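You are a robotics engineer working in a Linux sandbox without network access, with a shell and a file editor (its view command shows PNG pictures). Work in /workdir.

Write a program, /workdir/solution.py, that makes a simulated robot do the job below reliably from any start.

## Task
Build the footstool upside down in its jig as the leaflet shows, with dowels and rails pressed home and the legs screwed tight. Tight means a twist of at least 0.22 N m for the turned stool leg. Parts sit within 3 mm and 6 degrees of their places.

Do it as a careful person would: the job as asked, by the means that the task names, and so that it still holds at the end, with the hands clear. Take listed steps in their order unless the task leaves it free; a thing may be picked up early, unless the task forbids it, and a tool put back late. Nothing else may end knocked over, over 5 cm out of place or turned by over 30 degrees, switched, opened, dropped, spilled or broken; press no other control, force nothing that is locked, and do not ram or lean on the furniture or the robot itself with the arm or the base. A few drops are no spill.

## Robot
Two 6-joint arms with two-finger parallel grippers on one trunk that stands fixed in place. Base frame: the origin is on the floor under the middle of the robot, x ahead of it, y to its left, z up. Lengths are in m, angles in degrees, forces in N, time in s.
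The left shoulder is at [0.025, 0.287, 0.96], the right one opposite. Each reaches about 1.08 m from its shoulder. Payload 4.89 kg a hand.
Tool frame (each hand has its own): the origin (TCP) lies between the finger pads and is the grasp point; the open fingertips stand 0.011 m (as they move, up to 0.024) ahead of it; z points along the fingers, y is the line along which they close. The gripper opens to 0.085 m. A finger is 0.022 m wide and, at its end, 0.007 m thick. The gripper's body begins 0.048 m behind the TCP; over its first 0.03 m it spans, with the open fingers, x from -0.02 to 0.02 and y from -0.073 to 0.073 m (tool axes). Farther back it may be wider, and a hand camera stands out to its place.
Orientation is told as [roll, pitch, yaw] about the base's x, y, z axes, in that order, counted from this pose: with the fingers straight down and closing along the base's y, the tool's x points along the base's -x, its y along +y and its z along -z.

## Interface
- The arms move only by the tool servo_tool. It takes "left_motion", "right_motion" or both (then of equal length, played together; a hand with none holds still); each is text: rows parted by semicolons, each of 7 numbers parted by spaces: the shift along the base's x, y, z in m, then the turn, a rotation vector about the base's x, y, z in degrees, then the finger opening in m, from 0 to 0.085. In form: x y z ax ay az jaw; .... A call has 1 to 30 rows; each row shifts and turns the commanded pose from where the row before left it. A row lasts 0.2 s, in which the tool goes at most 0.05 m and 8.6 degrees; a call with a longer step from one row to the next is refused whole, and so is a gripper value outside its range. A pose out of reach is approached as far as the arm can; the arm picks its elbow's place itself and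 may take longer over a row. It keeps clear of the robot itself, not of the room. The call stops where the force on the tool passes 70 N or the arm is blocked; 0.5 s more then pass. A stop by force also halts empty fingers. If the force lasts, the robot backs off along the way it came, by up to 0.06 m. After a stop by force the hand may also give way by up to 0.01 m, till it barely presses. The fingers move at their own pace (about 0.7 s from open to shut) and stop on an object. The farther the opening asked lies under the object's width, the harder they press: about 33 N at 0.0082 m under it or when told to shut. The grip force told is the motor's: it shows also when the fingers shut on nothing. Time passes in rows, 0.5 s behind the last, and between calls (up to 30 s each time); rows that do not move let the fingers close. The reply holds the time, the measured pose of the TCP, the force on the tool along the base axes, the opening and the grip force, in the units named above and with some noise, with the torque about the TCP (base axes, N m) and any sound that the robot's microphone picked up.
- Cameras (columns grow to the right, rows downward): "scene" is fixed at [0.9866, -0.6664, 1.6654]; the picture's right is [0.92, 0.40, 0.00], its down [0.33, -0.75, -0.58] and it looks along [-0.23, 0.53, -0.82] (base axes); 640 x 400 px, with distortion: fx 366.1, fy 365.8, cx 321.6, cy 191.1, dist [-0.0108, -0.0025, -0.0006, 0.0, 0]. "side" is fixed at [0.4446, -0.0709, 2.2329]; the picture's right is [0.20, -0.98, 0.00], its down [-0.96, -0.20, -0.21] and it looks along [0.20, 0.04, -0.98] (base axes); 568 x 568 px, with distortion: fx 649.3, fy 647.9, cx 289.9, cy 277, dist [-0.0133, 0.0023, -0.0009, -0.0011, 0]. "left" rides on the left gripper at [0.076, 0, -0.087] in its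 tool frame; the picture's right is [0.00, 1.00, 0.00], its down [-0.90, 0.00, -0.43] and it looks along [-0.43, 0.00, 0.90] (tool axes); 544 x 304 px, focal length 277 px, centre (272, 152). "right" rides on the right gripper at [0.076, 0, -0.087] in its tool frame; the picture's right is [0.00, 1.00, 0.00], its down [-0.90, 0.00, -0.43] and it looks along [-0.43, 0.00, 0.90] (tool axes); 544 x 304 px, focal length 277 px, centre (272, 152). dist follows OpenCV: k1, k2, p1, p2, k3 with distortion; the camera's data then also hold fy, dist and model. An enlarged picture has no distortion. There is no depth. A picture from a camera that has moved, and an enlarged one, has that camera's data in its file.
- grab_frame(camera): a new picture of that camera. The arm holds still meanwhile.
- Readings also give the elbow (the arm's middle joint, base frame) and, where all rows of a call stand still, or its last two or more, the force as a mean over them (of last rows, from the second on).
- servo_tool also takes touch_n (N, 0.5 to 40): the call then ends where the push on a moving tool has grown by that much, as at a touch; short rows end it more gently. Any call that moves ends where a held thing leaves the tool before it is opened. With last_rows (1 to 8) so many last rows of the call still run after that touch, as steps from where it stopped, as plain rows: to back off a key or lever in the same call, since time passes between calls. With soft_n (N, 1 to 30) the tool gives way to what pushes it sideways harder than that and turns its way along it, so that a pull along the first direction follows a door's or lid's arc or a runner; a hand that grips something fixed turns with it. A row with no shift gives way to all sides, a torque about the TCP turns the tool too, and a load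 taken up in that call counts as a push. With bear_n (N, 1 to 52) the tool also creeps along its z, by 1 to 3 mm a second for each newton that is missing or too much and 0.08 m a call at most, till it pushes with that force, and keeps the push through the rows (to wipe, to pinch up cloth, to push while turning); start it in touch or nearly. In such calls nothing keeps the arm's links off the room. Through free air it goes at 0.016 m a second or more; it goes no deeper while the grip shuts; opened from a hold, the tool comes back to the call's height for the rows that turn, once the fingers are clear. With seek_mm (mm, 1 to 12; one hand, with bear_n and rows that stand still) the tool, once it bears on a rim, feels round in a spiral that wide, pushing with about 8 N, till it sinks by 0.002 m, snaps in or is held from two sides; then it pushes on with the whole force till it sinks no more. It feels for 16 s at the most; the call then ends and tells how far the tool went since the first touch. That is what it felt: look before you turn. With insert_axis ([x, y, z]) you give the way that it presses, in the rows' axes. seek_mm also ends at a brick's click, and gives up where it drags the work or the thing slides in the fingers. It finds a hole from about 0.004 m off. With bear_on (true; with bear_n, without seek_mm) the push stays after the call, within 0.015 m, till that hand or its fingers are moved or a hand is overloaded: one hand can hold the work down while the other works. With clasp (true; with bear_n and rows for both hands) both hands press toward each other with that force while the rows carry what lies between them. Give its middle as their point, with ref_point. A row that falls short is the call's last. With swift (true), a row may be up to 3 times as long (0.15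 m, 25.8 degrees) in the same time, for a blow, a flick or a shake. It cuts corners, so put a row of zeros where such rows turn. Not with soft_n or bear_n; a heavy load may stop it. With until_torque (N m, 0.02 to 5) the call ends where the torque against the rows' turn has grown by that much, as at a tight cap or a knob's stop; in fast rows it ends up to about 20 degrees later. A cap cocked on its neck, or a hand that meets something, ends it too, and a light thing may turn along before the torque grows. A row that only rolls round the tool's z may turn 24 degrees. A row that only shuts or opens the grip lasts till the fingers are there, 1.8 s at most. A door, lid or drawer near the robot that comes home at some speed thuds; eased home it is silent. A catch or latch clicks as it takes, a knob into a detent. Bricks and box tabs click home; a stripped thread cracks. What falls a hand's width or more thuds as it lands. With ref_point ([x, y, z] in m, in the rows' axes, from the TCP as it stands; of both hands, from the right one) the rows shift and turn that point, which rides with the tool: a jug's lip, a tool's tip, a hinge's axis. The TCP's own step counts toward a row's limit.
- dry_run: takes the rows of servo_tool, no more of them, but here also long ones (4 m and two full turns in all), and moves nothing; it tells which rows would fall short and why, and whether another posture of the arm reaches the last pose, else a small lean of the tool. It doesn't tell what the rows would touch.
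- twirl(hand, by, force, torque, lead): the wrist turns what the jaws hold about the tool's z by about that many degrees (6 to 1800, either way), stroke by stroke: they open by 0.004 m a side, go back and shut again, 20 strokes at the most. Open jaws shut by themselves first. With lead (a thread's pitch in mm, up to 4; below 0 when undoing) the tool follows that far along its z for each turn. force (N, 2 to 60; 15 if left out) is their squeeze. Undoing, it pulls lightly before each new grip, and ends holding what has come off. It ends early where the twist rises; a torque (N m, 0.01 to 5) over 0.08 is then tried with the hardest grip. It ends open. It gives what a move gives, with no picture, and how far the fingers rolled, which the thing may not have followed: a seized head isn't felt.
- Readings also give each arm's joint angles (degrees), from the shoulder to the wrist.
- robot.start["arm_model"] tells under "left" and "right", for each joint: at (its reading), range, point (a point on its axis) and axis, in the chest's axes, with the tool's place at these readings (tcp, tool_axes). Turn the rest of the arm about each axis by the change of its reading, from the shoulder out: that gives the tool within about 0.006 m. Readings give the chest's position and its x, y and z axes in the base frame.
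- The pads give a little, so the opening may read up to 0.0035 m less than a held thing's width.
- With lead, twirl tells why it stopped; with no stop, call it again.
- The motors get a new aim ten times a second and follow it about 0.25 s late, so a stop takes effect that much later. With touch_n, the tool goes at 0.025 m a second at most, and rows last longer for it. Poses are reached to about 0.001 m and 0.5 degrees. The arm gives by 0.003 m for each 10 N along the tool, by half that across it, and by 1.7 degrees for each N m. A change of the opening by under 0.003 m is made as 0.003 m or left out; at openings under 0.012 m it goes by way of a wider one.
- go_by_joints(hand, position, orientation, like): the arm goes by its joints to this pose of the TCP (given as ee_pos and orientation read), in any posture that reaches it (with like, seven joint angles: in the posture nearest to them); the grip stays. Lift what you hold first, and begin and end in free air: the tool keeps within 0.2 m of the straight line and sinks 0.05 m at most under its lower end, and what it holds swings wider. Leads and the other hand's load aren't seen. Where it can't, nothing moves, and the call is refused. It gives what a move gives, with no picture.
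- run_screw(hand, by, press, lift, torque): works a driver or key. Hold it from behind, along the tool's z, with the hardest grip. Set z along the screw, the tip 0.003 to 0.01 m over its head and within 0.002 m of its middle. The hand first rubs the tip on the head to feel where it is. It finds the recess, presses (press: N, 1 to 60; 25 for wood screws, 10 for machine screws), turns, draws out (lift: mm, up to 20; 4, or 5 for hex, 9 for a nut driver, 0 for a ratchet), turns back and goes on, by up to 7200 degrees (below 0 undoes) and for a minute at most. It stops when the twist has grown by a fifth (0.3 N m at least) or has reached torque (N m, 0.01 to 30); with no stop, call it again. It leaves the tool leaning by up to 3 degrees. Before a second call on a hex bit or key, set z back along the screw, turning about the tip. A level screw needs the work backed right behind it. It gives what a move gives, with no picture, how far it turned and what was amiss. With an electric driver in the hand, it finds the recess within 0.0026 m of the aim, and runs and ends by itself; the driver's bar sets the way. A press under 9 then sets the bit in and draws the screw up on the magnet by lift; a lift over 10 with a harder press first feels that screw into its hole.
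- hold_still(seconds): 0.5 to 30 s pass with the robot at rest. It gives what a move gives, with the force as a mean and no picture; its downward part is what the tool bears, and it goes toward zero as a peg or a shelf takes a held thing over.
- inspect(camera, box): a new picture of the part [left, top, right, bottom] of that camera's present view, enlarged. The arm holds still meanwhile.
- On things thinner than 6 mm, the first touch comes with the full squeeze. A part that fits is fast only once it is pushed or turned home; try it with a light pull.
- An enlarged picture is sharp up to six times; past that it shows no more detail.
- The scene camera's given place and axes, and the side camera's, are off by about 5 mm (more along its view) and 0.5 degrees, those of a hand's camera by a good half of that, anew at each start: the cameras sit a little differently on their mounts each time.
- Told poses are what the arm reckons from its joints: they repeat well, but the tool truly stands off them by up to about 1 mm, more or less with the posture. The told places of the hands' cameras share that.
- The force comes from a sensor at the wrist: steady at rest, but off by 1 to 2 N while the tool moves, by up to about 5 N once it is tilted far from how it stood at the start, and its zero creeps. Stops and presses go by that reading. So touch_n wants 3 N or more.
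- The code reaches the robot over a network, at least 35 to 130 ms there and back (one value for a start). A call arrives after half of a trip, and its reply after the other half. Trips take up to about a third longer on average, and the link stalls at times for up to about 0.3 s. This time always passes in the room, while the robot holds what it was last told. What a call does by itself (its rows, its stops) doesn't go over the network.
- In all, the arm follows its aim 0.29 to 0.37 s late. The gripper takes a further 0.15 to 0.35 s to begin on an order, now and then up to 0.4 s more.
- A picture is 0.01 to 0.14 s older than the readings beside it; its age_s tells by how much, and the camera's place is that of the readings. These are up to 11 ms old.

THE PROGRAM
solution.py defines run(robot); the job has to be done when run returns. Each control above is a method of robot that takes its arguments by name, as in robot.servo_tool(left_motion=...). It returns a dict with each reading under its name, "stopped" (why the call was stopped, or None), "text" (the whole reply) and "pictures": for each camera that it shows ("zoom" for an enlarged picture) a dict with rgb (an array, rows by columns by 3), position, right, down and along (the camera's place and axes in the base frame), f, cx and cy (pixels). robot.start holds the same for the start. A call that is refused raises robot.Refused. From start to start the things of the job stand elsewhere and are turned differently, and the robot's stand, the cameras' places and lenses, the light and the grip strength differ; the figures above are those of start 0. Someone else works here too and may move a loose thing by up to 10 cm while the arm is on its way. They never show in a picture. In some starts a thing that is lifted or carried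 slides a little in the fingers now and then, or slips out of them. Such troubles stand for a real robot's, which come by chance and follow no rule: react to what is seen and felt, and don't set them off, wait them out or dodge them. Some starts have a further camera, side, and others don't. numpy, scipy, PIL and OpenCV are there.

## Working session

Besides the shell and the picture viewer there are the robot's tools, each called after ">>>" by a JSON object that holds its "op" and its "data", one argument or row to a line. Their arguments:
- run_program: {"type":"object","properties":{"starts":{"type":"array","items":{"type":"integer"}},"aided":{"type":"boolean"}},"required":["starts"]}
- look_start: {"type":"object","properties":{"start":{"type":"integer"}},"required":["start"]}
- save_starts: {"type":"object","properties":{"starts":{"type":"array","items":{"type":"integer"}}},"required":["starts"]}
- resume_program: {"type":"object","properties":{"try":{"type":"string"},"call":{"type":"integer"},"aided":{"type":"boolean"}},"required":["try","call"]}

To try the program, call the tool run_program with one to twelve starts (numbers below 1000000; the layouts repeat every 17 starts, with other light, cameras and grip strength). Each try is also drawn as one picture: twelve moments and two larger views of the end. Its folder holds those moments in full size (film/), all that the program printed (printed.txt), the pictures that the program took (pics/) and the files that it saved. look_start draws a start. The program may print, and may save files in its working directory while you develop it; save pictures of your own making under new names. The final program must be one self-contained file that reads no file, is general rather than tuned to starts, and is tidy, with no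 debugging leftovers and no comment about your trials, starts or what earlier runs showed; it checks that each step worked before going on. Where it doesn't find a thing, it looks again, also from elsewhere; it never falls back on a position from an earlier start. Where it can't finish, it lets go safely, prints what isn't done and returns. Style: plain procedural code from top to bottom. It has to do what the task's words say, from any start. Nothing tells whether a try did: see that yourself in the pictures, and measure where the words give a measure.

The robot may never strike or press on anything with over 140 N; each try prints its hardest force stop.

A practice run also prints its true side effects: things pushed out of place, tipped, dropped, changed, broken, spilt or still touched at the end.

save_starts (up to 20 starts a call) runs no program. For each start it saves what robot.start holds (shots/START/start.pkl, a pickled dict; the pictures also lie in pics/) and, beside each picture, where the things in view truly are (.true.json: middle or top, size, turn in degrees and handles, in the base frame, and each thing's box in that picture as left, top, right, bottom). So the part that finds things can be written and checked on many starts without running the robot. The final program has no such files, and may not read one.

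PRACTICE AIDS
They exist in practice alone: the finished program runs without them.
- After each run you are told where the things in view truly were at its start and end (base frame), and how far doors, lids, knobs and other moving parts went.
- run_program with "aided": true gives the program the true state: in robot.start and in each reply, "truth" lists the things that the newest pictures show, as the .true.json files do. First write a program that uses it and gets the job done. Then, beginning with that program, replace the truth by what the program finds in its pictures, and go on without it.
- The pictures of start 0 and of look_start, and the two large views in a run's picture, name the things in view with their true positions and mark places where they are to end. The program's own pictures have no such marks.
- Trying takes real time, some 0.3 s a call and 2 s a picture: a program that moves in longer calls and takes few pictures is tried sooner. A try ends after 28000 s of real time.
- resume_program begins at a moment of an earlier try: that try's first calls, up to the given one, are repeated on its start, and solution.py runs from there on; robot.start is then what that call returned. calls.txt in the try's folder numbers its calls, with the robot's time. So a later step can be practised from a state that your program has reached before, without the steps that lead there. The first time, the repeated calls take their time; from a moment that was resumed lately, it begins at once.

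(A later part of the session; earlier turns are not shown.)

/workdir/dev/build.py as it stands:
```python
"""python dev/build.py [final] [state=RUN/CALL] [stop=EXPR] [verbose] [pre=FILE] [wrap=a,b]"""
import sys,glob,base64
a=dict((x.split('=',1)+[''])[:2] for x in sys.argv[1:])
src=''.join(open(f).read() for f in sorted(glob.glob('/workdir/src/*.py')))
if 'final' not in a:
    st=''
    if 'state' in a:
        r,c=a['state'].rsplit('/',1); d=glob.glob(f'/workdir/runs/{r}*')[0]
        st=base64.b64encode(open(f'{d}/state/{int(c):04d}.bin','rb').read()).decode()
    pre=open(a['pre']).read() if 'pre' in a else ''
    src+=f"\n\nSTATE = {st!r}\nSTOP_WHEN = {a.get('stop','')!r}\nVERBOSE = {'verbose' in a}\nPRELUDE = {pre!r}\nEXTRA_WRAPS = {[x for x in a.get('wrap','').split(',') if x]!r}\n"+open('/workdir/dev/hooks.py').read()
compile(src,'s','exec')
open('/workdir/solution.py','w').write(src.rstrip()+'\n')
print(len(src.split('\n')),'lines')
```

```bash
cd /workdir; cat src/30_views.py src/40_fitting.py src/50_finding.py
```

```text
# ---------------------------------------------------------------- pictures

# Views keep their tones and slopes as whole numbers, with this many steps to one.
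TONE_STEPS, SLOPE_STEPS = 127, 8000


def camera_pose(view):
    return view.correction @ view.told @ job.mount[view.hand]


def project(view, points):
    """Pixels and depths of points."""
    local = apply(inverse(camera_pose(view)), points)
    depth = np.maximum(local[..., 2], 1e-4)
    return view.focal * local[..., :2] / depth[..., None] + view.centre, depth


def sample(image, pixels):
    """The image's values at pixels; zero outside it."""
    flat = np.resize(pixels.astype(np.float32), (pixels.size // 2048 + 1, 1024, 2))
    values = cv2.remap(image, flat, None, cv2.INTER_LINEAR).reshape(-1, *image.shape[2:])
    return values[:pixels.size // 2].reshape(pixels.shape[:-1] + image.shape[2:])


def read_picture(hand, picture):
    """A view: the picture's tones, slopes and warmth of colour, and how far off the robot covers it."""
    told = np.eye(4)
    told[:3, :3] = Rotation.from_matrix(np.column_stack([picture[k] for k in ("right", "down", "along")])).as_matrix()
    told[:3, 3] = tool_now(hand)[:3, 3] - apply(told, inverse(CAMERA)[:3, 3])
    rgb = cv2.GaussianBlur(picture["rgb"].astype(np.float32), (0, 0), 0.7)
    view = SimpleNamespace(hand=hand, told=told, correction=np.eye(4), focal=picture["f"],
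                           centre=np.array([picture["cx"], picture["cy"]]) - 0.5)
    view.tones = np.uint8(TONE_STEPS * np.log(rgb / 40 + 1) + 0.5)
    level = cv2.GaussianBlur(rgb.mean(axis=2), (0, 0), 1.5)[..., None] + 40
    view.slopes = [np.int16(cv2.Sobel(rgb, cv2.CV_32F, k, 1 - k, scale=SLOPE_STEPS / 8) / level) for k in (1, 0)]
    robot = np.full(rgb.shape[:2], 9.0, dtype=np.float32)
    centres, radii = map(np.concatenate, zip(*map(robot_balls, HANDS)))
    depths = project(view, centres)[1]
    for k in np.argsort(-depths):
        if depths[k] > radii[k] + 0.012:
            rim = unit(np.cross(centres[k] - told[:3, 3], circle(12) @ told[:3, :3].T))
            outline = project(view, centres[k] + rim * (1.1 * radii[k] + 0.0015))[0]
            cv2.fillConvexPoly(robot, np.int32(np.clip(outline, -5000, 5000)), float(depths[k] - radii[k]))
    view.robot, view.seen = np.float16(robot), robot > 8
    view.warmth = np.float16(np.log((rgb[..., 0] + 4) / (rgb[..., 2] + 4)))
    sort_colours(view)
    return view


def sort_colours(view):
    """Four masks: where the view is free of the robot, where it shows bare bench, where wood, and how much it
    shows something slim that is warmer in colour than its surroundings."""
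    warmth = np.float32(view.warmth) - job.bench_warmth[view.hand]
    slim = cv2.morphologyEx(warmth, cv2.MORPH_TOPHAT, cv2.getStructuringElement(cv2.MORPH_ELLIPSE, (15, 15)))
    masks = np.dstack([view.seen, warmth < 0.22, warmth > 0.46, np.minimum(slim / 0.15, 1)])
    view.masks = np.uint8(255 * masks * view.seen[..., None])


def look(hand, target=None, radius=0.0):
    """A new view from a hand's camera; with a target, enlarged to a ball of that radius round it."""
    if target is None:
        return read_picture(hand, job.robot.grab_frame(camera=hand)["pictures"][hand])
    plain = job.plain[hand]
    size = np.array(plain["rgb"].shape[1::-1], dtype=float)
    local = apply(inverse(tool_now(hand) @ CAMERA @ job.mount[hand]), target)
    middle = plain["f"] * local[:2] / local[2] + (plain["cx"], plain["cy"])
    half = size / 2 * np.clip(plain["f"] * radius / local[2] / (size[1] / 2), 1 / 6, 1)
    middle = np.clip(middle, half, size - half)
    reply = job.robot.inspect(camera=hand, box=[*(middle - half).tolist(), *(middle + half).tolist()])
    return read_picture(hand, reply["pictures"]["zoom"])


def sweep(lanes, rows):
    """Views of the bench from above: for each lane (y) and row (the camera's x, the x looked at)."""
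    views = []
    for hand in HANDS:
        own = [y for y in lanes if (y > 0.03) == (hand == "left")]
        if own:
            make_way(hand)
        for k, (x, looked_at, aside) in enumerate(rows):
            for y in own[::1 if k % 2 else -1]:
                eyes = [np.array([x - back, y + aside, job.bench_z + 0.41]) for back in (0, 0.04, 0.08)]
                if aim_camera(hand, eyes, (looked_at, y + aside, job.bench_z)):
                    views.append(look(hand))
    return views


def look_round(point, height, hands=HANDS):
    """Views of a point from several sides."""
    views = []
    for hand in hands:
        make_way(hand)
        toward = unit((BASE[hand] - point) * (1, 1, 0))
        for yaw in (-55, 55) if len(hands) > 1 else (-110, -40, 40, 110):
            eyes = [point + apply(pose(turn=(0, 0, share * yaw)), 0.6 * rise * toward) + rise * UP
                    for rise in (height, height + 0.06, height + 0.12) for share in (1, 0.7)]
            if aim_camera(hand, eyes, point):
                views.append(look(hand))
    return views


# ---------------------------------------------------------------- fitting shapes to pictures

# How far from the outline edges are sought, round by round.
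REACHES = (0.003, 0.002, 0.001, 0.0005)


def outline(thing, eye):
    """Points and directions of those edges and contours of a thing that face the eye."""
    eye = apply(inverse(thing.pose), eye)
    points, tangents, face, other_face = thing.shape.edges.transpose(1, 0, 2)
    to_eye = unit(eye - points)
    facing = np.maximum(dot(face, to_eye), dot(other_face, to_eye)) > 0.08
    points, tangents = [points[facing]], [tangents[facing]]
    if len(thing.shape.profile):
        height, radius, outward, upward = thing.shape.profile.T[..., None]
        toward = unit(eye * (1, 1, 0))
        share = (radius - upward * (eye[2] - height) / outward) / (length(eye[:2]) + 1e-9)
        seen = np.abs(share[:, 0]) < 0.95
        for side in (1, -1):
            out = share * toward + side * np.sqrt(np.maximum(1 - share ** 2, 0)) * np.cross(UP, toward)
            points.append((radius * out + height * UP)[seen])
            tangents.append((outward * UP - upward * out)[seen])
    return apply(thing.pose, np.vstack(points)), np.vstack(tangents) @ thing.pose[:3, :3].T


def visible_outline(thing, view, things):
    """The outline that a view shows, as points and the normals of their planes of sight."""
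    eye = camera_pose(view)[:3, 3]
    points, tangents = outline(thing, eye)
    pixels, depths = project(view, points)
    normals = np.cross(unit(points - eye), tangents)
    keep = (length(normals) > 0.3) & np.all((pixels > 4) & (pixels < np.array(view.seen.shape[::-1]) - 5), axis=1)
    keep[keep] = view.robot[tuple(np.int32(pixels[keep, ::-1].T + 0.5))] > depths[keep] - 0.002
    if keep.any():
        keep[keep] = ~hidden(points[keep], eye, without(things, thing))
    return points[keep], unit(normals[keep])


def edge_matches(view, points, normals, reach):
    """Looks across each outline point for the nearest edge in the picture.

    Gives the normals in pixels per metre, the edges' offsets in pixels and how plain they are (0 to 1)."""
    pixels, depths = project(view, points)
    across = normals @ camera_pose(view)[:3, :2]
    scale = view.focal / depths / length(across)
    across = unit(across)
    width = np.clip(reach * scale, 1.0, 12)[:, None]
    steps = np.arange(-np.ceil(2 * width.max()) - 1, np.ceil(2 * width.max()) + 1.1, 0.75)
    dx, dy = (sample(slope, pixels[:, None] + steps[:, None] * across[:, None]) / SLOPE_STEPS for slope in view.slopes)
    nx, ny = across.T[..., None, None]
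    contrast, askew = length(dx * nx + dy * ny), length(dx * ny - dy * nx)
    before, at, after = contrast[:, :-2], contrast[:, 1:-1], contrast[:, 2:]
    offsets = steps[1:-1] + 0.375 * (after - before) / np.maximum(2 * at - before - after, 1e-9)
    plain = np.maximum(at - 1.5 * askew[:, 1:-1], 0) * ((at >= before) & (at > after))
    plain = plain ** 2 / (plain ** 2 + 0.025 ** 2)
    best = np.arange(len(points)), (plain * np.exp(-0.5 * (steps[1:-1] / width) ** 2)).argmax(axis=1)
    return normals * scale[:, None], np.where(plain[best] > 0, offsets[best], 0), plain[best]


def twist_rows(points, normals, frame):
    """How a shift and a turn in a frame's axes, about its origin, move outline points across their edges."""
    normals = normals @ frame[:3, :3]
    return np.hstack([normals, np.radians(np.cross(apply(inverse(frame), points), normals))])


def twist_of(frame):
    return np.concatenate([frame[:3, 3], turn_between(np.eye(4), frame)])


def robust_step(rows, offsets, weights, spread, drift, tolerance):
    """Least squares that shuns outliers; the unknowns, already off by drift, stay within about spread."""
    step = np.zeros(rows.shape[1])
    for _ in range(4):
        weighted = rows.T * weights / (1 + ((offsets - rows @ step) / tolerance) ** 2) ** 2
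        step = np.linalg.solve(weighted @ rows + np.diag(spread ** -2.0), weighted @ offsets - drift / spread ** 2)
    return step


def best_motion(group, views, things, spread, reaches, frame):
    """The motion that puts a rigid group of things on its edges in the views.

    The spread is how far it may go along and about the frame's axes. The score tells how much of the
    outline is then seen, and the firmness the same for the direction of motion that is shown worst."""
    spread, moved = np.array(spread, dtype=float), np.eye(4)
    others = without(things, *group)
    for reach in reaches:
        copies = [new_thing(thing.kind, frame @ moved @ inverse(frame) @ thing.pose) for thing in group]
        found = [(points, *edge_matches(view, points, normals, reach))
                 for view in views for thing in copies if in_view(view, thing)
                 for points, normals in [visible_outline(thing, view, others + copies)] if len(points)]
        if not found:
            return SimpleNamespace(motion=np.eye(4), score=0.0, firmness=0.0, evidence=0, witnesses=0)
        points, normals, offsets, plain = map(np.concatenate, zip(*found))
        rows = twist_rows(points, normals, frame)
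        step = robust_step(rows, offsets, plain, spread, twist_of(moved), np.maximum(2 * reach * length(normals), 1.2))
        moved = pose(step[:3], step[3:]) @ moved
    support = plain * np.exp(-((offsets - rows @ step) / (0.8 + 0.0005 * length(normals))) ** 4)
    shown, possible = ((rows.T * weights) @ rows + np.diag(spread ** -2.0) for weights in (support, 1))
    return SimpleNamespace(motion=frame @ moved @ inverse(frame), score=support.sum() / (len(points) + 15),
                           firmness=np.linalg.eigvals(np.linalg.solve(possible, shown)).real.min(),
                           evidence=len(points), witnesses=sum(len(match[0]) > 12 for match in found))


def fit(thing, views, spread, reaches=REACHES, frame=None):
    """A copy of a thing, moved onto its edges. Its score falls where bare bench shows through it."""
    frame = pose(thing.pose[:3, 3]) if frame is None else frame
    result = best_motion([thing], views, job.things, spread, reaches, frame)
    fitted = new_thing(thing.kind, result.motion @ thing.pose)
    fitted.score = result.score - 2 * bench_share(fitted, views)
    fitted.firmness, fitted.evidence, fitted.witnesses = result.firmness, result.evidence, result.witnesses
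    return fitted


def in_view(view, thing):
    pixel, depth = project(view, thing.pose[:3, 3])
    margin = view.focal * thing.shape.radius / depth
    return depth > 0.02 and np.all((pixel > -margin) & (pixel < np.array(view.seen.shape[::-1]) + margin))


def bench_share(thing, views):
    """How much of the room that a thing should fill shows bare bench in the views."""
    points = apply(thing.pose, thing.shape.core)
    seen, bench, _, _ = sum((sample(view.masks, project(view, points)[0]).sum(axis=0) / 255
                             for view in views if in_view(view, thing)), np.zeros(4))
    return bench / (seen + 5)


def warmer_by(dowel, views, others):
    """How much warmer in colour a dowel shows than what lies on both its sides and beyond one of its ends. It
    does not count where a known thing of that colour is right behind."""
    axis, contrasts = apply(dowel.pose, np.linspace(-0.011, 0.011, 8)[:, None] * UP), []
    alike = [thing for thing in others if thing.kind in ("dowel", "stop")]
    for view in (view for view in views if in_view(view, dowel)):
        eye = camera_pose(view)[:3, 3]
        side = unit(np.cross(axis[0] - eye, dowel.pose[:3, 2]))
        ends = axis[[0, -1]] + np.outer((-0.011, 0.011), unit(np.cross(side, axis[0] - eye)))
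        own = ~hidden(axis, eye, others) & ~hidden(axis + 0.02 * unit(axis - eye), eye, alike)
        lines = axis[own] + np.array([-0.0085, 0, 0.0085])[:, None, None] * side
        pixels = project(view, np.vstack([*lines, ends]))[0]
        if lines.shape[1] > 2 and sample(view.masks, pixels)[:, 0].min() > 250:
            warmth = sample(np.float32(view.warmth), pixels)
            left, inside, right = np.median(warmth[:-2].reshape(3, -1), axis=1)
            contrasts.append(inside - max(left, right, warmth[-2:].min()))
    return np.median(contrasts + [0.0])


def calibrate(seat_thing, views):
    """Finds how the cameras sit on their mounts, together with the seat's pose."""
    spread = np.array([0.01, 0.01, 0.01, 0.01, 0.01, 2] + [0.005, 0.005, 0.008, 0.5, 0.5, 0.5] * 2)
    for reach in (0.006, 0.005, 0.004, 0.003, 0.002, 0.002, 0.001, 0.001, 0.0005, 0.0005):
        found = []
        for view in views:
            points, normals = visible_outline(seat_thing, view, job.things)
            if len(points):
                normals, offsets, plain = edge_matches(view, points, normals, reach)
                rows = np.zeros((len(points), 3, 6))
                rows[:, 0] = twist_rows(points, normals, seat_thing.pose)
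                rows[:, 1 + HANDS.index(view.hand)] = -twist_rows(points, normals, camera_pose(view))
                found.append((rows.reshape(-1, 18), offsets, plain, np.maximum(2 * reach * length(normals), 1.2)))
        rows, offsets, plain, tolerance = map(np.concatenate, zip(*found))
        drift = np.concatenate([np.zeros(6)] + [twist_of(job.mount[hand]) for hand in HANDS])
        seat_step, *mount_steps = (pose(*step) for step in
                                   robust_step(rows, offsets, plain, spread, drift, tolerance).reshape(3, 2, 3))
        seat_thing.pose = seat_thing.pose @ seat_step
        job.mount = {hand: job.mount[hand] @ step for hand, step in zip(HANDS, mount_steps)}


# ---------------------------------------------------------------- finding things on the bench

# The bench is mapped in cells and layers; a map's rows run along x and its columns along y.
CELL, LAYER = 0.0015, 0.003
MAP_CORNER = np.array([0.45, -0.85])
MAP_SIZE = (620, 1180)

# How each kind may rest: its turn from upright, the turn after which it looks the same from above,
# and how far its pose may differ from that (along and about x, y and z).
LEVEL = (0.004, 0.004, 0.0015, 0.2, 0.2, 4)
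UPRIGHT = (0.004, 0.004, 0.0015, 3, 3, 4)
LYING = (0.004, 0.004, 0.0001, 0.2, 0.2, 8)
LOOSE = (0.005, 0.005, 0.005, 8, 8, 8)
RESTS = {
    "seat": [((0, 0, 0), 180, LEVEL)],
    "leaflet": [((0, -60, 0), 90, (0.01, 0.01, 0.01, 0.2, 4, 2))],
    "leg holder": [((0, 0, 0), 180, LEVEL)],
    "dowel holder": [((0, 0, 0), 180, LEVEL)],
    "long rail": [((0, 0, 0), 180, UPRIGHT), ((90, 0, 0), 360, LOOSE)],
    "short rail": [((0, 0, 0), 180, UPRIGHT), ((90, 0, 0), 360, LOOSE)],
    "leg": [((0, 0, 0), 1, UPRIGHT), ((0, 91, 0), 360, LOOSE), ((180, 0, 0), 1, UPRIGHT)],
    "block": [((0, 0, 0), 360, UPRIGHT), ((90, 0, 0), 180, LOOSE), ((-84.9, 35.2, 35.2), 360, LOOSE)],
    "dowel": [((0, 0, 0), 1, UPRIGHT), ((0, 90, 0), 180, LYING)],
}
SUPPORTS = (0, 0.011, 0.018, 0.024, 0.033, 0.042, 0.051, 0.06)


def cells(points):
    """The map's rows and columns at these places."""
    return np.clip(np.int32((points[..., :2] - MAP_CORNER) / CELL + 0.5), 0, np.array(MAP_SIZE) - 1)


def level_map(views, z):
    """What the views show at one height: where a thing could be, what is slim, and the edges, as doubled angles."""
    seen, bench, slim, first, second = totals = np.zeros((5, *MAP_SIZE), dtype=np.float32)
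    for view in views:
        camera = camera_pose(view)
        corners = (grid((0, view.seen.shape[1]), (0, view.seen.shape[0])) - view.centre) / view.focal
        rays = np.column_stack([corners, np.ones(4)]) @ camera[:3, :3].T
        reach = np.clip(rays * (camera[2, 3] - z) / np.maximum(-rays[:, 2:], 0.01), -0.6, 0.6)
        low, high = (pick(cells(camera[:3, 3] + reach), axis=0) for pick in (np.min, np.max))
        if np.all(high - low > 5):
            lens = np.array([[view.focal, 0, view.centre[0]], [0, view.focal, view.centre[1]], [0, 0, 1]])
            x, y = MAP_CORNER + low * CELL
            to_view = lens @ inverse(camera)[:3] @ np.array([[0, CELL, x], [CELL, 0, y], [0, 0, z], [0, 0, 1]])
            tones, masks = (cv2.warpPerspective(image, to_view, (high - low)[::-1].tolist(),
                                                flags=cv2.INTER_LINEAR | cv2.WARP_INVERSE_MAP)
                            for image in (view.tones, view.masks))
            dx, dy = (cv2.Sobel(tones, cv2.CV_32F, k, 1 - k, scale=1 / 8 / TONE_STEPS) for k in (0, 1))
            xx, yy, xy = (cv2.transform(product, np.ones((1, 3))) for product in (dx * dx, dy * dy, dx * dy))
            masks = [masks[..., k] * np.float32(1 / 255) for k in (0, 1, 3)]
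            weight = cv2.erode(masks[0], np.ones((5, 5))) / (xx + yy + 0.05 ** 2)
            for total, share in zip(totals, (*masks, (xx - yy) * weight, 2 * xy * weight)):
                total[low[0]:high[0], low[1]:high[1]] += share
    bare = bench > 0.3 + 0.12 * seen
    return SimpleNamespace(room=(seen > 0.9) & ~bare, bare=bare, slim=np.uint8(255 * slim / (seen + 0.7)),
                           edges=np.int8(np.dstack([first, second]) * (127 / (seen[..., None] + 1))))


def level_maps(views):
    """A function that gives the map of a layer, counted from the floor."""
    return functools.lru_cache(None)(lambda layer: level_map(views, layer * LAYER))


def find_bench(views):
    """Notes the bench top's colour in each camera, how far each cell lies inside it, and its front edge."""
    job.bench_warmth = {hand: np.median([np.percentile(np.float32(view.warmth[view.seen]), 20)
                                         for view in views if view.hand == hand]) for hand in HANDS}
    for view in views:
        sort_colours(view)
    bare = cv2.morphologyEx(np.uint8(level_map(views, job.bench_z).bare), cv2.MORPH_OPEN, np.ones((31, 31)))
    patches = [rim for rim in cv2.findContours(bare, cv2.RETR_EXTERNAL, cv2.CHAIN_APPROX_SIMPLE)[0]
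               if cv2.contourArea(rim) * CELL ** 2 > 0.02]
    if not patches:
        raise Trouble("the bench is not to be seen", None)
    top = cv2.fillConvexPoly(np.zeros_like(bare), np.int32(cv2.boxPoints(cv2.minAreaRect(np.vstack(patches)))), 1)
    job.inset = cv2.distanceTransform(np.pad(top, 1), cv2.DIST_L2, 5)[1:-1, 1:-1] * CELL
    job.bench_front = MAP_CORNER[0] + CELL * np.flatnonzero(top.any(axis=1))[0]


def height_map(things):
    """How high the things stand over the bench, cell by cell."""
    heights = np.zeros(MAP_SIZE, dtype=np.float32)
    for thing in sorted(things, key=top_of):
        footprint = cv2.convexHull(cells(apply(thing.pose, thing.shape.corners))[:, ::-1].copy())
        cv2.fillConvexPoly(heights, footprint, top_of(thing) - job.bench_z)
    return heights


def top_of(thing):
    return apply(thing.pose, thing.shape.corners)[:, 2].max()


def bottom_of(thing):
    return apply(thing.pose, thing.shape.corners)[:, 2].min()


def proposals(kind, rest, support, spots, free, levels, count):
    """The poses that show their outline best, at the given spots, over free cells and at the support's height."""
    turn, period, _ = rest
    thing = new_thing(kind, pose(turn=turn))
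    thing.pose[2, 3] = job.bench_z + support - bottom_of(thing)
    points, tangents = outline(thing, np.array([0.001, 0.002, 100.0]))
    keep = (points[:, 2] < job.bench_z + 0.24) & (np.abs(tangents[:, 2]) < 0.8)
    points, tangents = (part[keep][::keep.sum() // 50 + 1] for part in (points, tangents))
    z = round(np.median(points[:, 2]) / LAYER)
    layers, layer_of = np.unique(z + 2 * np.round((points[:, 2] / LAYER - z) / 2), return_inverse=True)
    core = apply(thing.pose, thing.shape.core)
    core = core[np.abs(core[:, 2] - z * LAYER) < 0.013]
    core = core[::len(core) // 24 + 1] * (0.9, 0.9, 1)
    room, stride = levels(z).room & free, min(1 + int(thing.shape.radius / 0.06), 2)
    middle = np.zeros(3) if kind != "leaflet" else points.mean(axis=0) * (1, 1, 0)
    spots = np.argwhere((spots & (cv2.dilate(np.uint8(room), np.ones((3, 3))) > 0))[::stride, ::stride]) * stride
    places, spots = spots * CELL + MAP_CORNER, spots @ (MAP_SIZE[1], 1)
    edges = np.array([cv2.GaussianBlur(np.int16(levels(layer).edges), (0, 0), 0.6 * stride) for layer in layers])
    best, yaws = np.zeros(len(spots)), np.zeros(len(spots))

    def around(image, chosen, offsets, layer=0):
        steps = np.int32(np.round(offsets[:, :2] / CELL)) @ (MAP_SIZE[1], 1) + layer * room.size
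        return image.take(spots[chosen, None] + steps, axis=0, mode="clip")

    for yaw in np.arange(-period // 2, period // 2, min(np.degrees(1.6 * stride * CELL / thing.shape.radius), 15)):
        spin = pose(turn=(0, 0, yaw))
        fits = np.arange(len(spots))
        for probes in (core[::5], core):
            fits = fits[around(room.ravel(), fits, apply(spin, probes - middle)).mean(axis=1) > 0.7]
        x, y = unit(apply(spin, tangents)[:, :2]).T
        across = np.float32(np.column_stack([y * y - x * x, -2 * x * y]) / 127 / len(points))
        scores = np.tensordot(around(edges.reshape(-1, 2), fits, apply(spin, points - middle), layer_of), across)
        if kind == "dowel":
            scores += 0.4 / 255 * around(levels(z).slim.ravel(), fits, apply(spin, core)).mean(axis=1)
        better = scores > best[fits]
        best[fits[better]], yaws[fits[better]] = scores[better], yaw
    found = []
    while len(found) < count and len(best) and best.max() > 0.1:
        k = best.argmax()
        found.append((best[k], pose((*places[k], 0), (0, 0, yaws[k])) @ pose(-middle) @ thing.pose))
        best[length(places - places[k]) < min(0.5 * thing.shape.radius, 0.015)] = 0
    return found


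def with_fittings(thing):
    """A thing with what is fixed to it: the seat's studs and the jig's stops, or a holder's pegs."""
    fittings = []
    if thing.kind == "seat":
        fittings += [("stud", pose((x, y, STUD_HEIGHT / 2))) for x, y in STUDS]
        fittings += [("stop", pose((x, y, -0.0125))) for x, y in grid((-0.1315, 0.1315), (-0.045, 0.045))]
        fittings += [("stop", pose((x, y, -0.0125), (0, 0, 90))) for x, y in grid((-0.05, 0.05), (-0.1615, 0.1615))]
    if thing.kind == "leg holder":
        fittings += [("peg", pose((x, 0, 0.014))) for x in np.arange(-1.5, 2) * 0.068]
    thing.fittings = [new_thing(kind, thing.pose @ place) for kind, place in fittings]
    return [thing] + thing.fittings


def overlaps(thing, things):
    """Whether a thing reaches well into one of the others. Pins do not count, as they fit into bores."""
    def inside(a, b):
        return np.mean(distance(a, apply(b.pose, b.shape.core)) < -0.001) > 0.08

    pins = ("peg",) if thing.kind == "dowel" else ("peg", "dowel") if "rail" in thing.kind else ("peg", "stud")
    return any(inside(thing, other) or inside(other, thing) for other in things if other.kind not in pins
               and length(other.pose[:3, 3] - thing.pose[:3, 3]) < other.shape.radius + thing.shape.radius)


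def candidates(kind, rests, supports, askew, views, levels, area, count):
    """Things of a kind, resting in one of these ways at one of these heights, fitted to the views. One that lies
    askew may be propped up by anything within its reach."""
    heights = height_map([thing for thing in job.things if thing.kind != "leg" or is_upright(thing)])
    within_reach = cv2.dilate(heights, np.ones((int(1.5 * SHAPES[kind].radius / CELL) | 1,) * 2))
    things = []
    for rest in rests:
        props = within_reach if askew or kind == "leg" and rest[2] is LOOSE else heights
        found = []
        for support in supports if kind in PARTS else (0,):
            free = heights < support + 0.004
            spots = area & free & (props > support - 0.004) & (job.inset > (0.06 if kind == "leaflet" else 0))
            if spots.any():
                found += proposals(kind, rest, support, spots, free | askew, levels, count)
        found.sort(key=lambda pair: -pair[0])
        found = found[:(2 + askew + 2 * (kind == "dowel")) * count]
        things += [settle(kind, frame, LOOSE if askew else rest[2], views) for _, frame in found]
    things.sort(key=lambda thing: -thing.score)
    for share in (1, 0.6, 0.3) if askew else ():
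        things = [jolt(thing, views) for thing in things[:int(2 * share * count)]]
        things.sort(key=lambda thing: -thing.score)
    return things


def jolt(thing, views):
    """The best fit that is met by jolting a thing's pose at random, again and again."""
    half = thing.shape.corners.max(axis=0)
    swing = np.minimum(np.degrees(0.012 / length(half * (1 - np.eye(3)))), 25)
    for _ in range(12):
        frame = thing.pose @ pose(job.chance.normal(0, 0.002 + 0.12 * half), job.chance.normal(0, swing))
        thing = max(thing, settle(thing.kind, frame, LOOSE, views), key=lambda thing: thing.score)
    return thing


def turn_holes_right(rail_thing, views):
    """Turns the model of a rail over if its holes show on the other side."""
    both = [fit(new_thing(rail_thing.kind, rail_thing.pose @ pose(turn=(roll, 0, 0))), views, LOOSE, REACHES[2:])
            for roll in (0, 180)]
    if (both[1].score - 0.3) * both[1].evidence > (both[0].score - 0.3) * both[0].evidence + 12:
        rail_thing.pose = both[1].pose


def is_upright(thing):
    return abs(thing.pose[2, 2]) > 0.99


def is_supported(thing, others):
    """Whether a thing touches the bench or other things on all sides of its middle."""
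    def points_of(body):
        return apply(body.pose, np.vstack([body.shape.edges[:, 0], body.shape.corners]))

    own, middle = points_of(thing), thing.pose[:3, 3]
    touching = [own[own[:, 2] < job.bench_z + 0.003]]
    for other in others:
        if distance(other, middle) < thing.shape.radius + 0.005:
            theirs = points_of(other)
            touching += [own[distance(other, own) < 0.003], theirs[distance(thing, theirs) < 0.003]]
    return ((np.vstack(touching) - middle) @ circle(16).T).max(axis=0, initial=-1).min() > -0.003


def weigh(thing, views, others):
    """Adds to a fitted thing's score: for a dowel's colour, as its edges are faint on the seat; against a part
    that hangs in the air; and against one that has been reached for in vain."""
    if thing.kind == "dowel":
        thing.score += np.clip(warmer_by(thing, views, others), 0, 0.15)
    thing.score -= 0.15 * (thing.kind in PARTS and not is_supported(thing, others))
    thing.score -= 0.07 * sum(length(miss - thing.pose[:3, 3]) < 0.012 for miss in job.misses)
    return thing


def settle(kind, frame, spread, views):
    """A thing fitted from a rough pose. One that has sunk into the bench or into another thing loses score."""
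    thing = fit(new_thing(kind, frame), views, spread, (max(0.04 * SHAPES[kind].radius, 0.003), 0.003, 0.0015, 0.0005))
    thing.score -= overlaps(thing, job.things) + (kind in PARTS) * 50 * max(job.bench_z - bottom_of(thing) - 0.002, 0)
    return weigh(thing, views, job.things)


def missing(kind):
    return PARTS.get(kind, 1) - sum(thing.kind == kind for thing in job.things)


def identify(views, area, thorough):
    """Adds the things that the model of the bench lacks, the plainest first."""
    levels = level_maps(views)
    for least_score, rests, supports, askew in ((0.56, 1, SUPPORTS[:1], False), (0.56, 3, SUPPORTS, False),
                                                (0.44 if thorough else 0.52, 3, SUPPORTS, True)):
        for kind in filter(missing, PARTS if askew else RESTS):
            for thing in candidates(kind, RESTS[kind][:rests], supports, askew, views, levels, area, missing(kind) + 3):
                plain = thing.score > least_score and thing.firmness > 0.12 if kind in PARTS else thing.score > 0.46
                if missing(kind) and plain and thing.witnesses > 2 and not overlaps(thing, job.things):
                    job.things += with_fittings(thing)
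```

```bash
cd /workdir; export OMP_NUM_THREADS=1 OPENBLAS_NUM_THREADS=1; grep -n "until_torque\|twist\|screw" dev/t10.py | head; (time python dev/t10.py "range(0,17,2)" > v/t10a.txt 2>&1 &) ; time python dev/t10.py "range(1,17,2)" > v/t10b.txt 2>&1; sleep 20; tail -n 12 v/t10a.txt v/t10b.txt | cut -c1-200
```

```text
26:        if 'until_torque' in k:
==> v/t10a.txt <==
== 0 47s calls 463 rows 4815 unreach 0 unwatched 0 left 0 True True | 
== 2 61s calls 479 rows 5015 unreach 0 unwatched 0 left 0 True True | 
== 4 62s calls 478 rows 5018 unreach 0 unwatched 0 left 0 True True | 
== 6 53s calls 481 rows 4976 unreach 0 unwatched 0 left 0 True True | 
== 8 61s calls 486 rows 5019 unreach 0 unwatched 0 left 0 True True | 
== 10 70s calls 463 rows 4739 unreach 0 unwatched 0 left 0 True True | 
== 12 58s calls 479 rows 5024 unreach 0 unwatched 0 left 0 True True | 
== 14 72s calls 467 rows 4774 unreach 0 unwatched 0 left 0 True True | 
== 16 56s calls 480 rows 5152 unreach 0 unwatched 0 left 0 True True | 

==> v/t10b.txt <==
== 1 54s calls 476 rows 4883 unreach 0 unwatched 0 left 0 True True | 
== 3 65s calls 500 rows 5271 unreach 0 unwatched 0 left 0 shove | True True | 
== 5 60s calls 480 rows 4873 unreach 0 unwatched 0 left 0 True True | 
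== 7 191s calls 538 rows 5728 unreach 0 unwatched 0 left 0 shove | True True | 
== 9 75s calls 475 rows 4948 unreach 0 unwatched 0 left 0 True True | 
== 11 71s calls 494 rows 5025 unreach 0 unwatched 0 left 0 True True | 
== 13 33s calls 467 rows 4712 unreach 0 unwatched 0 left 0 True True | 
== 15 46s calls 498 rows 5052 unreach 0 unwatched 0 left 0 True True | 
real	4m54.120s
user	4m42.192s
sys	0m0.510s

real	5m16.573s
user	5m23.559s
sys	0m0.546s
```

```bash
cd /workdir; python dev/build.py verbose 'stop=D.troubles>22 or D.call>1900'; cp -r src data/src_025
```

```text
2243 lines
```

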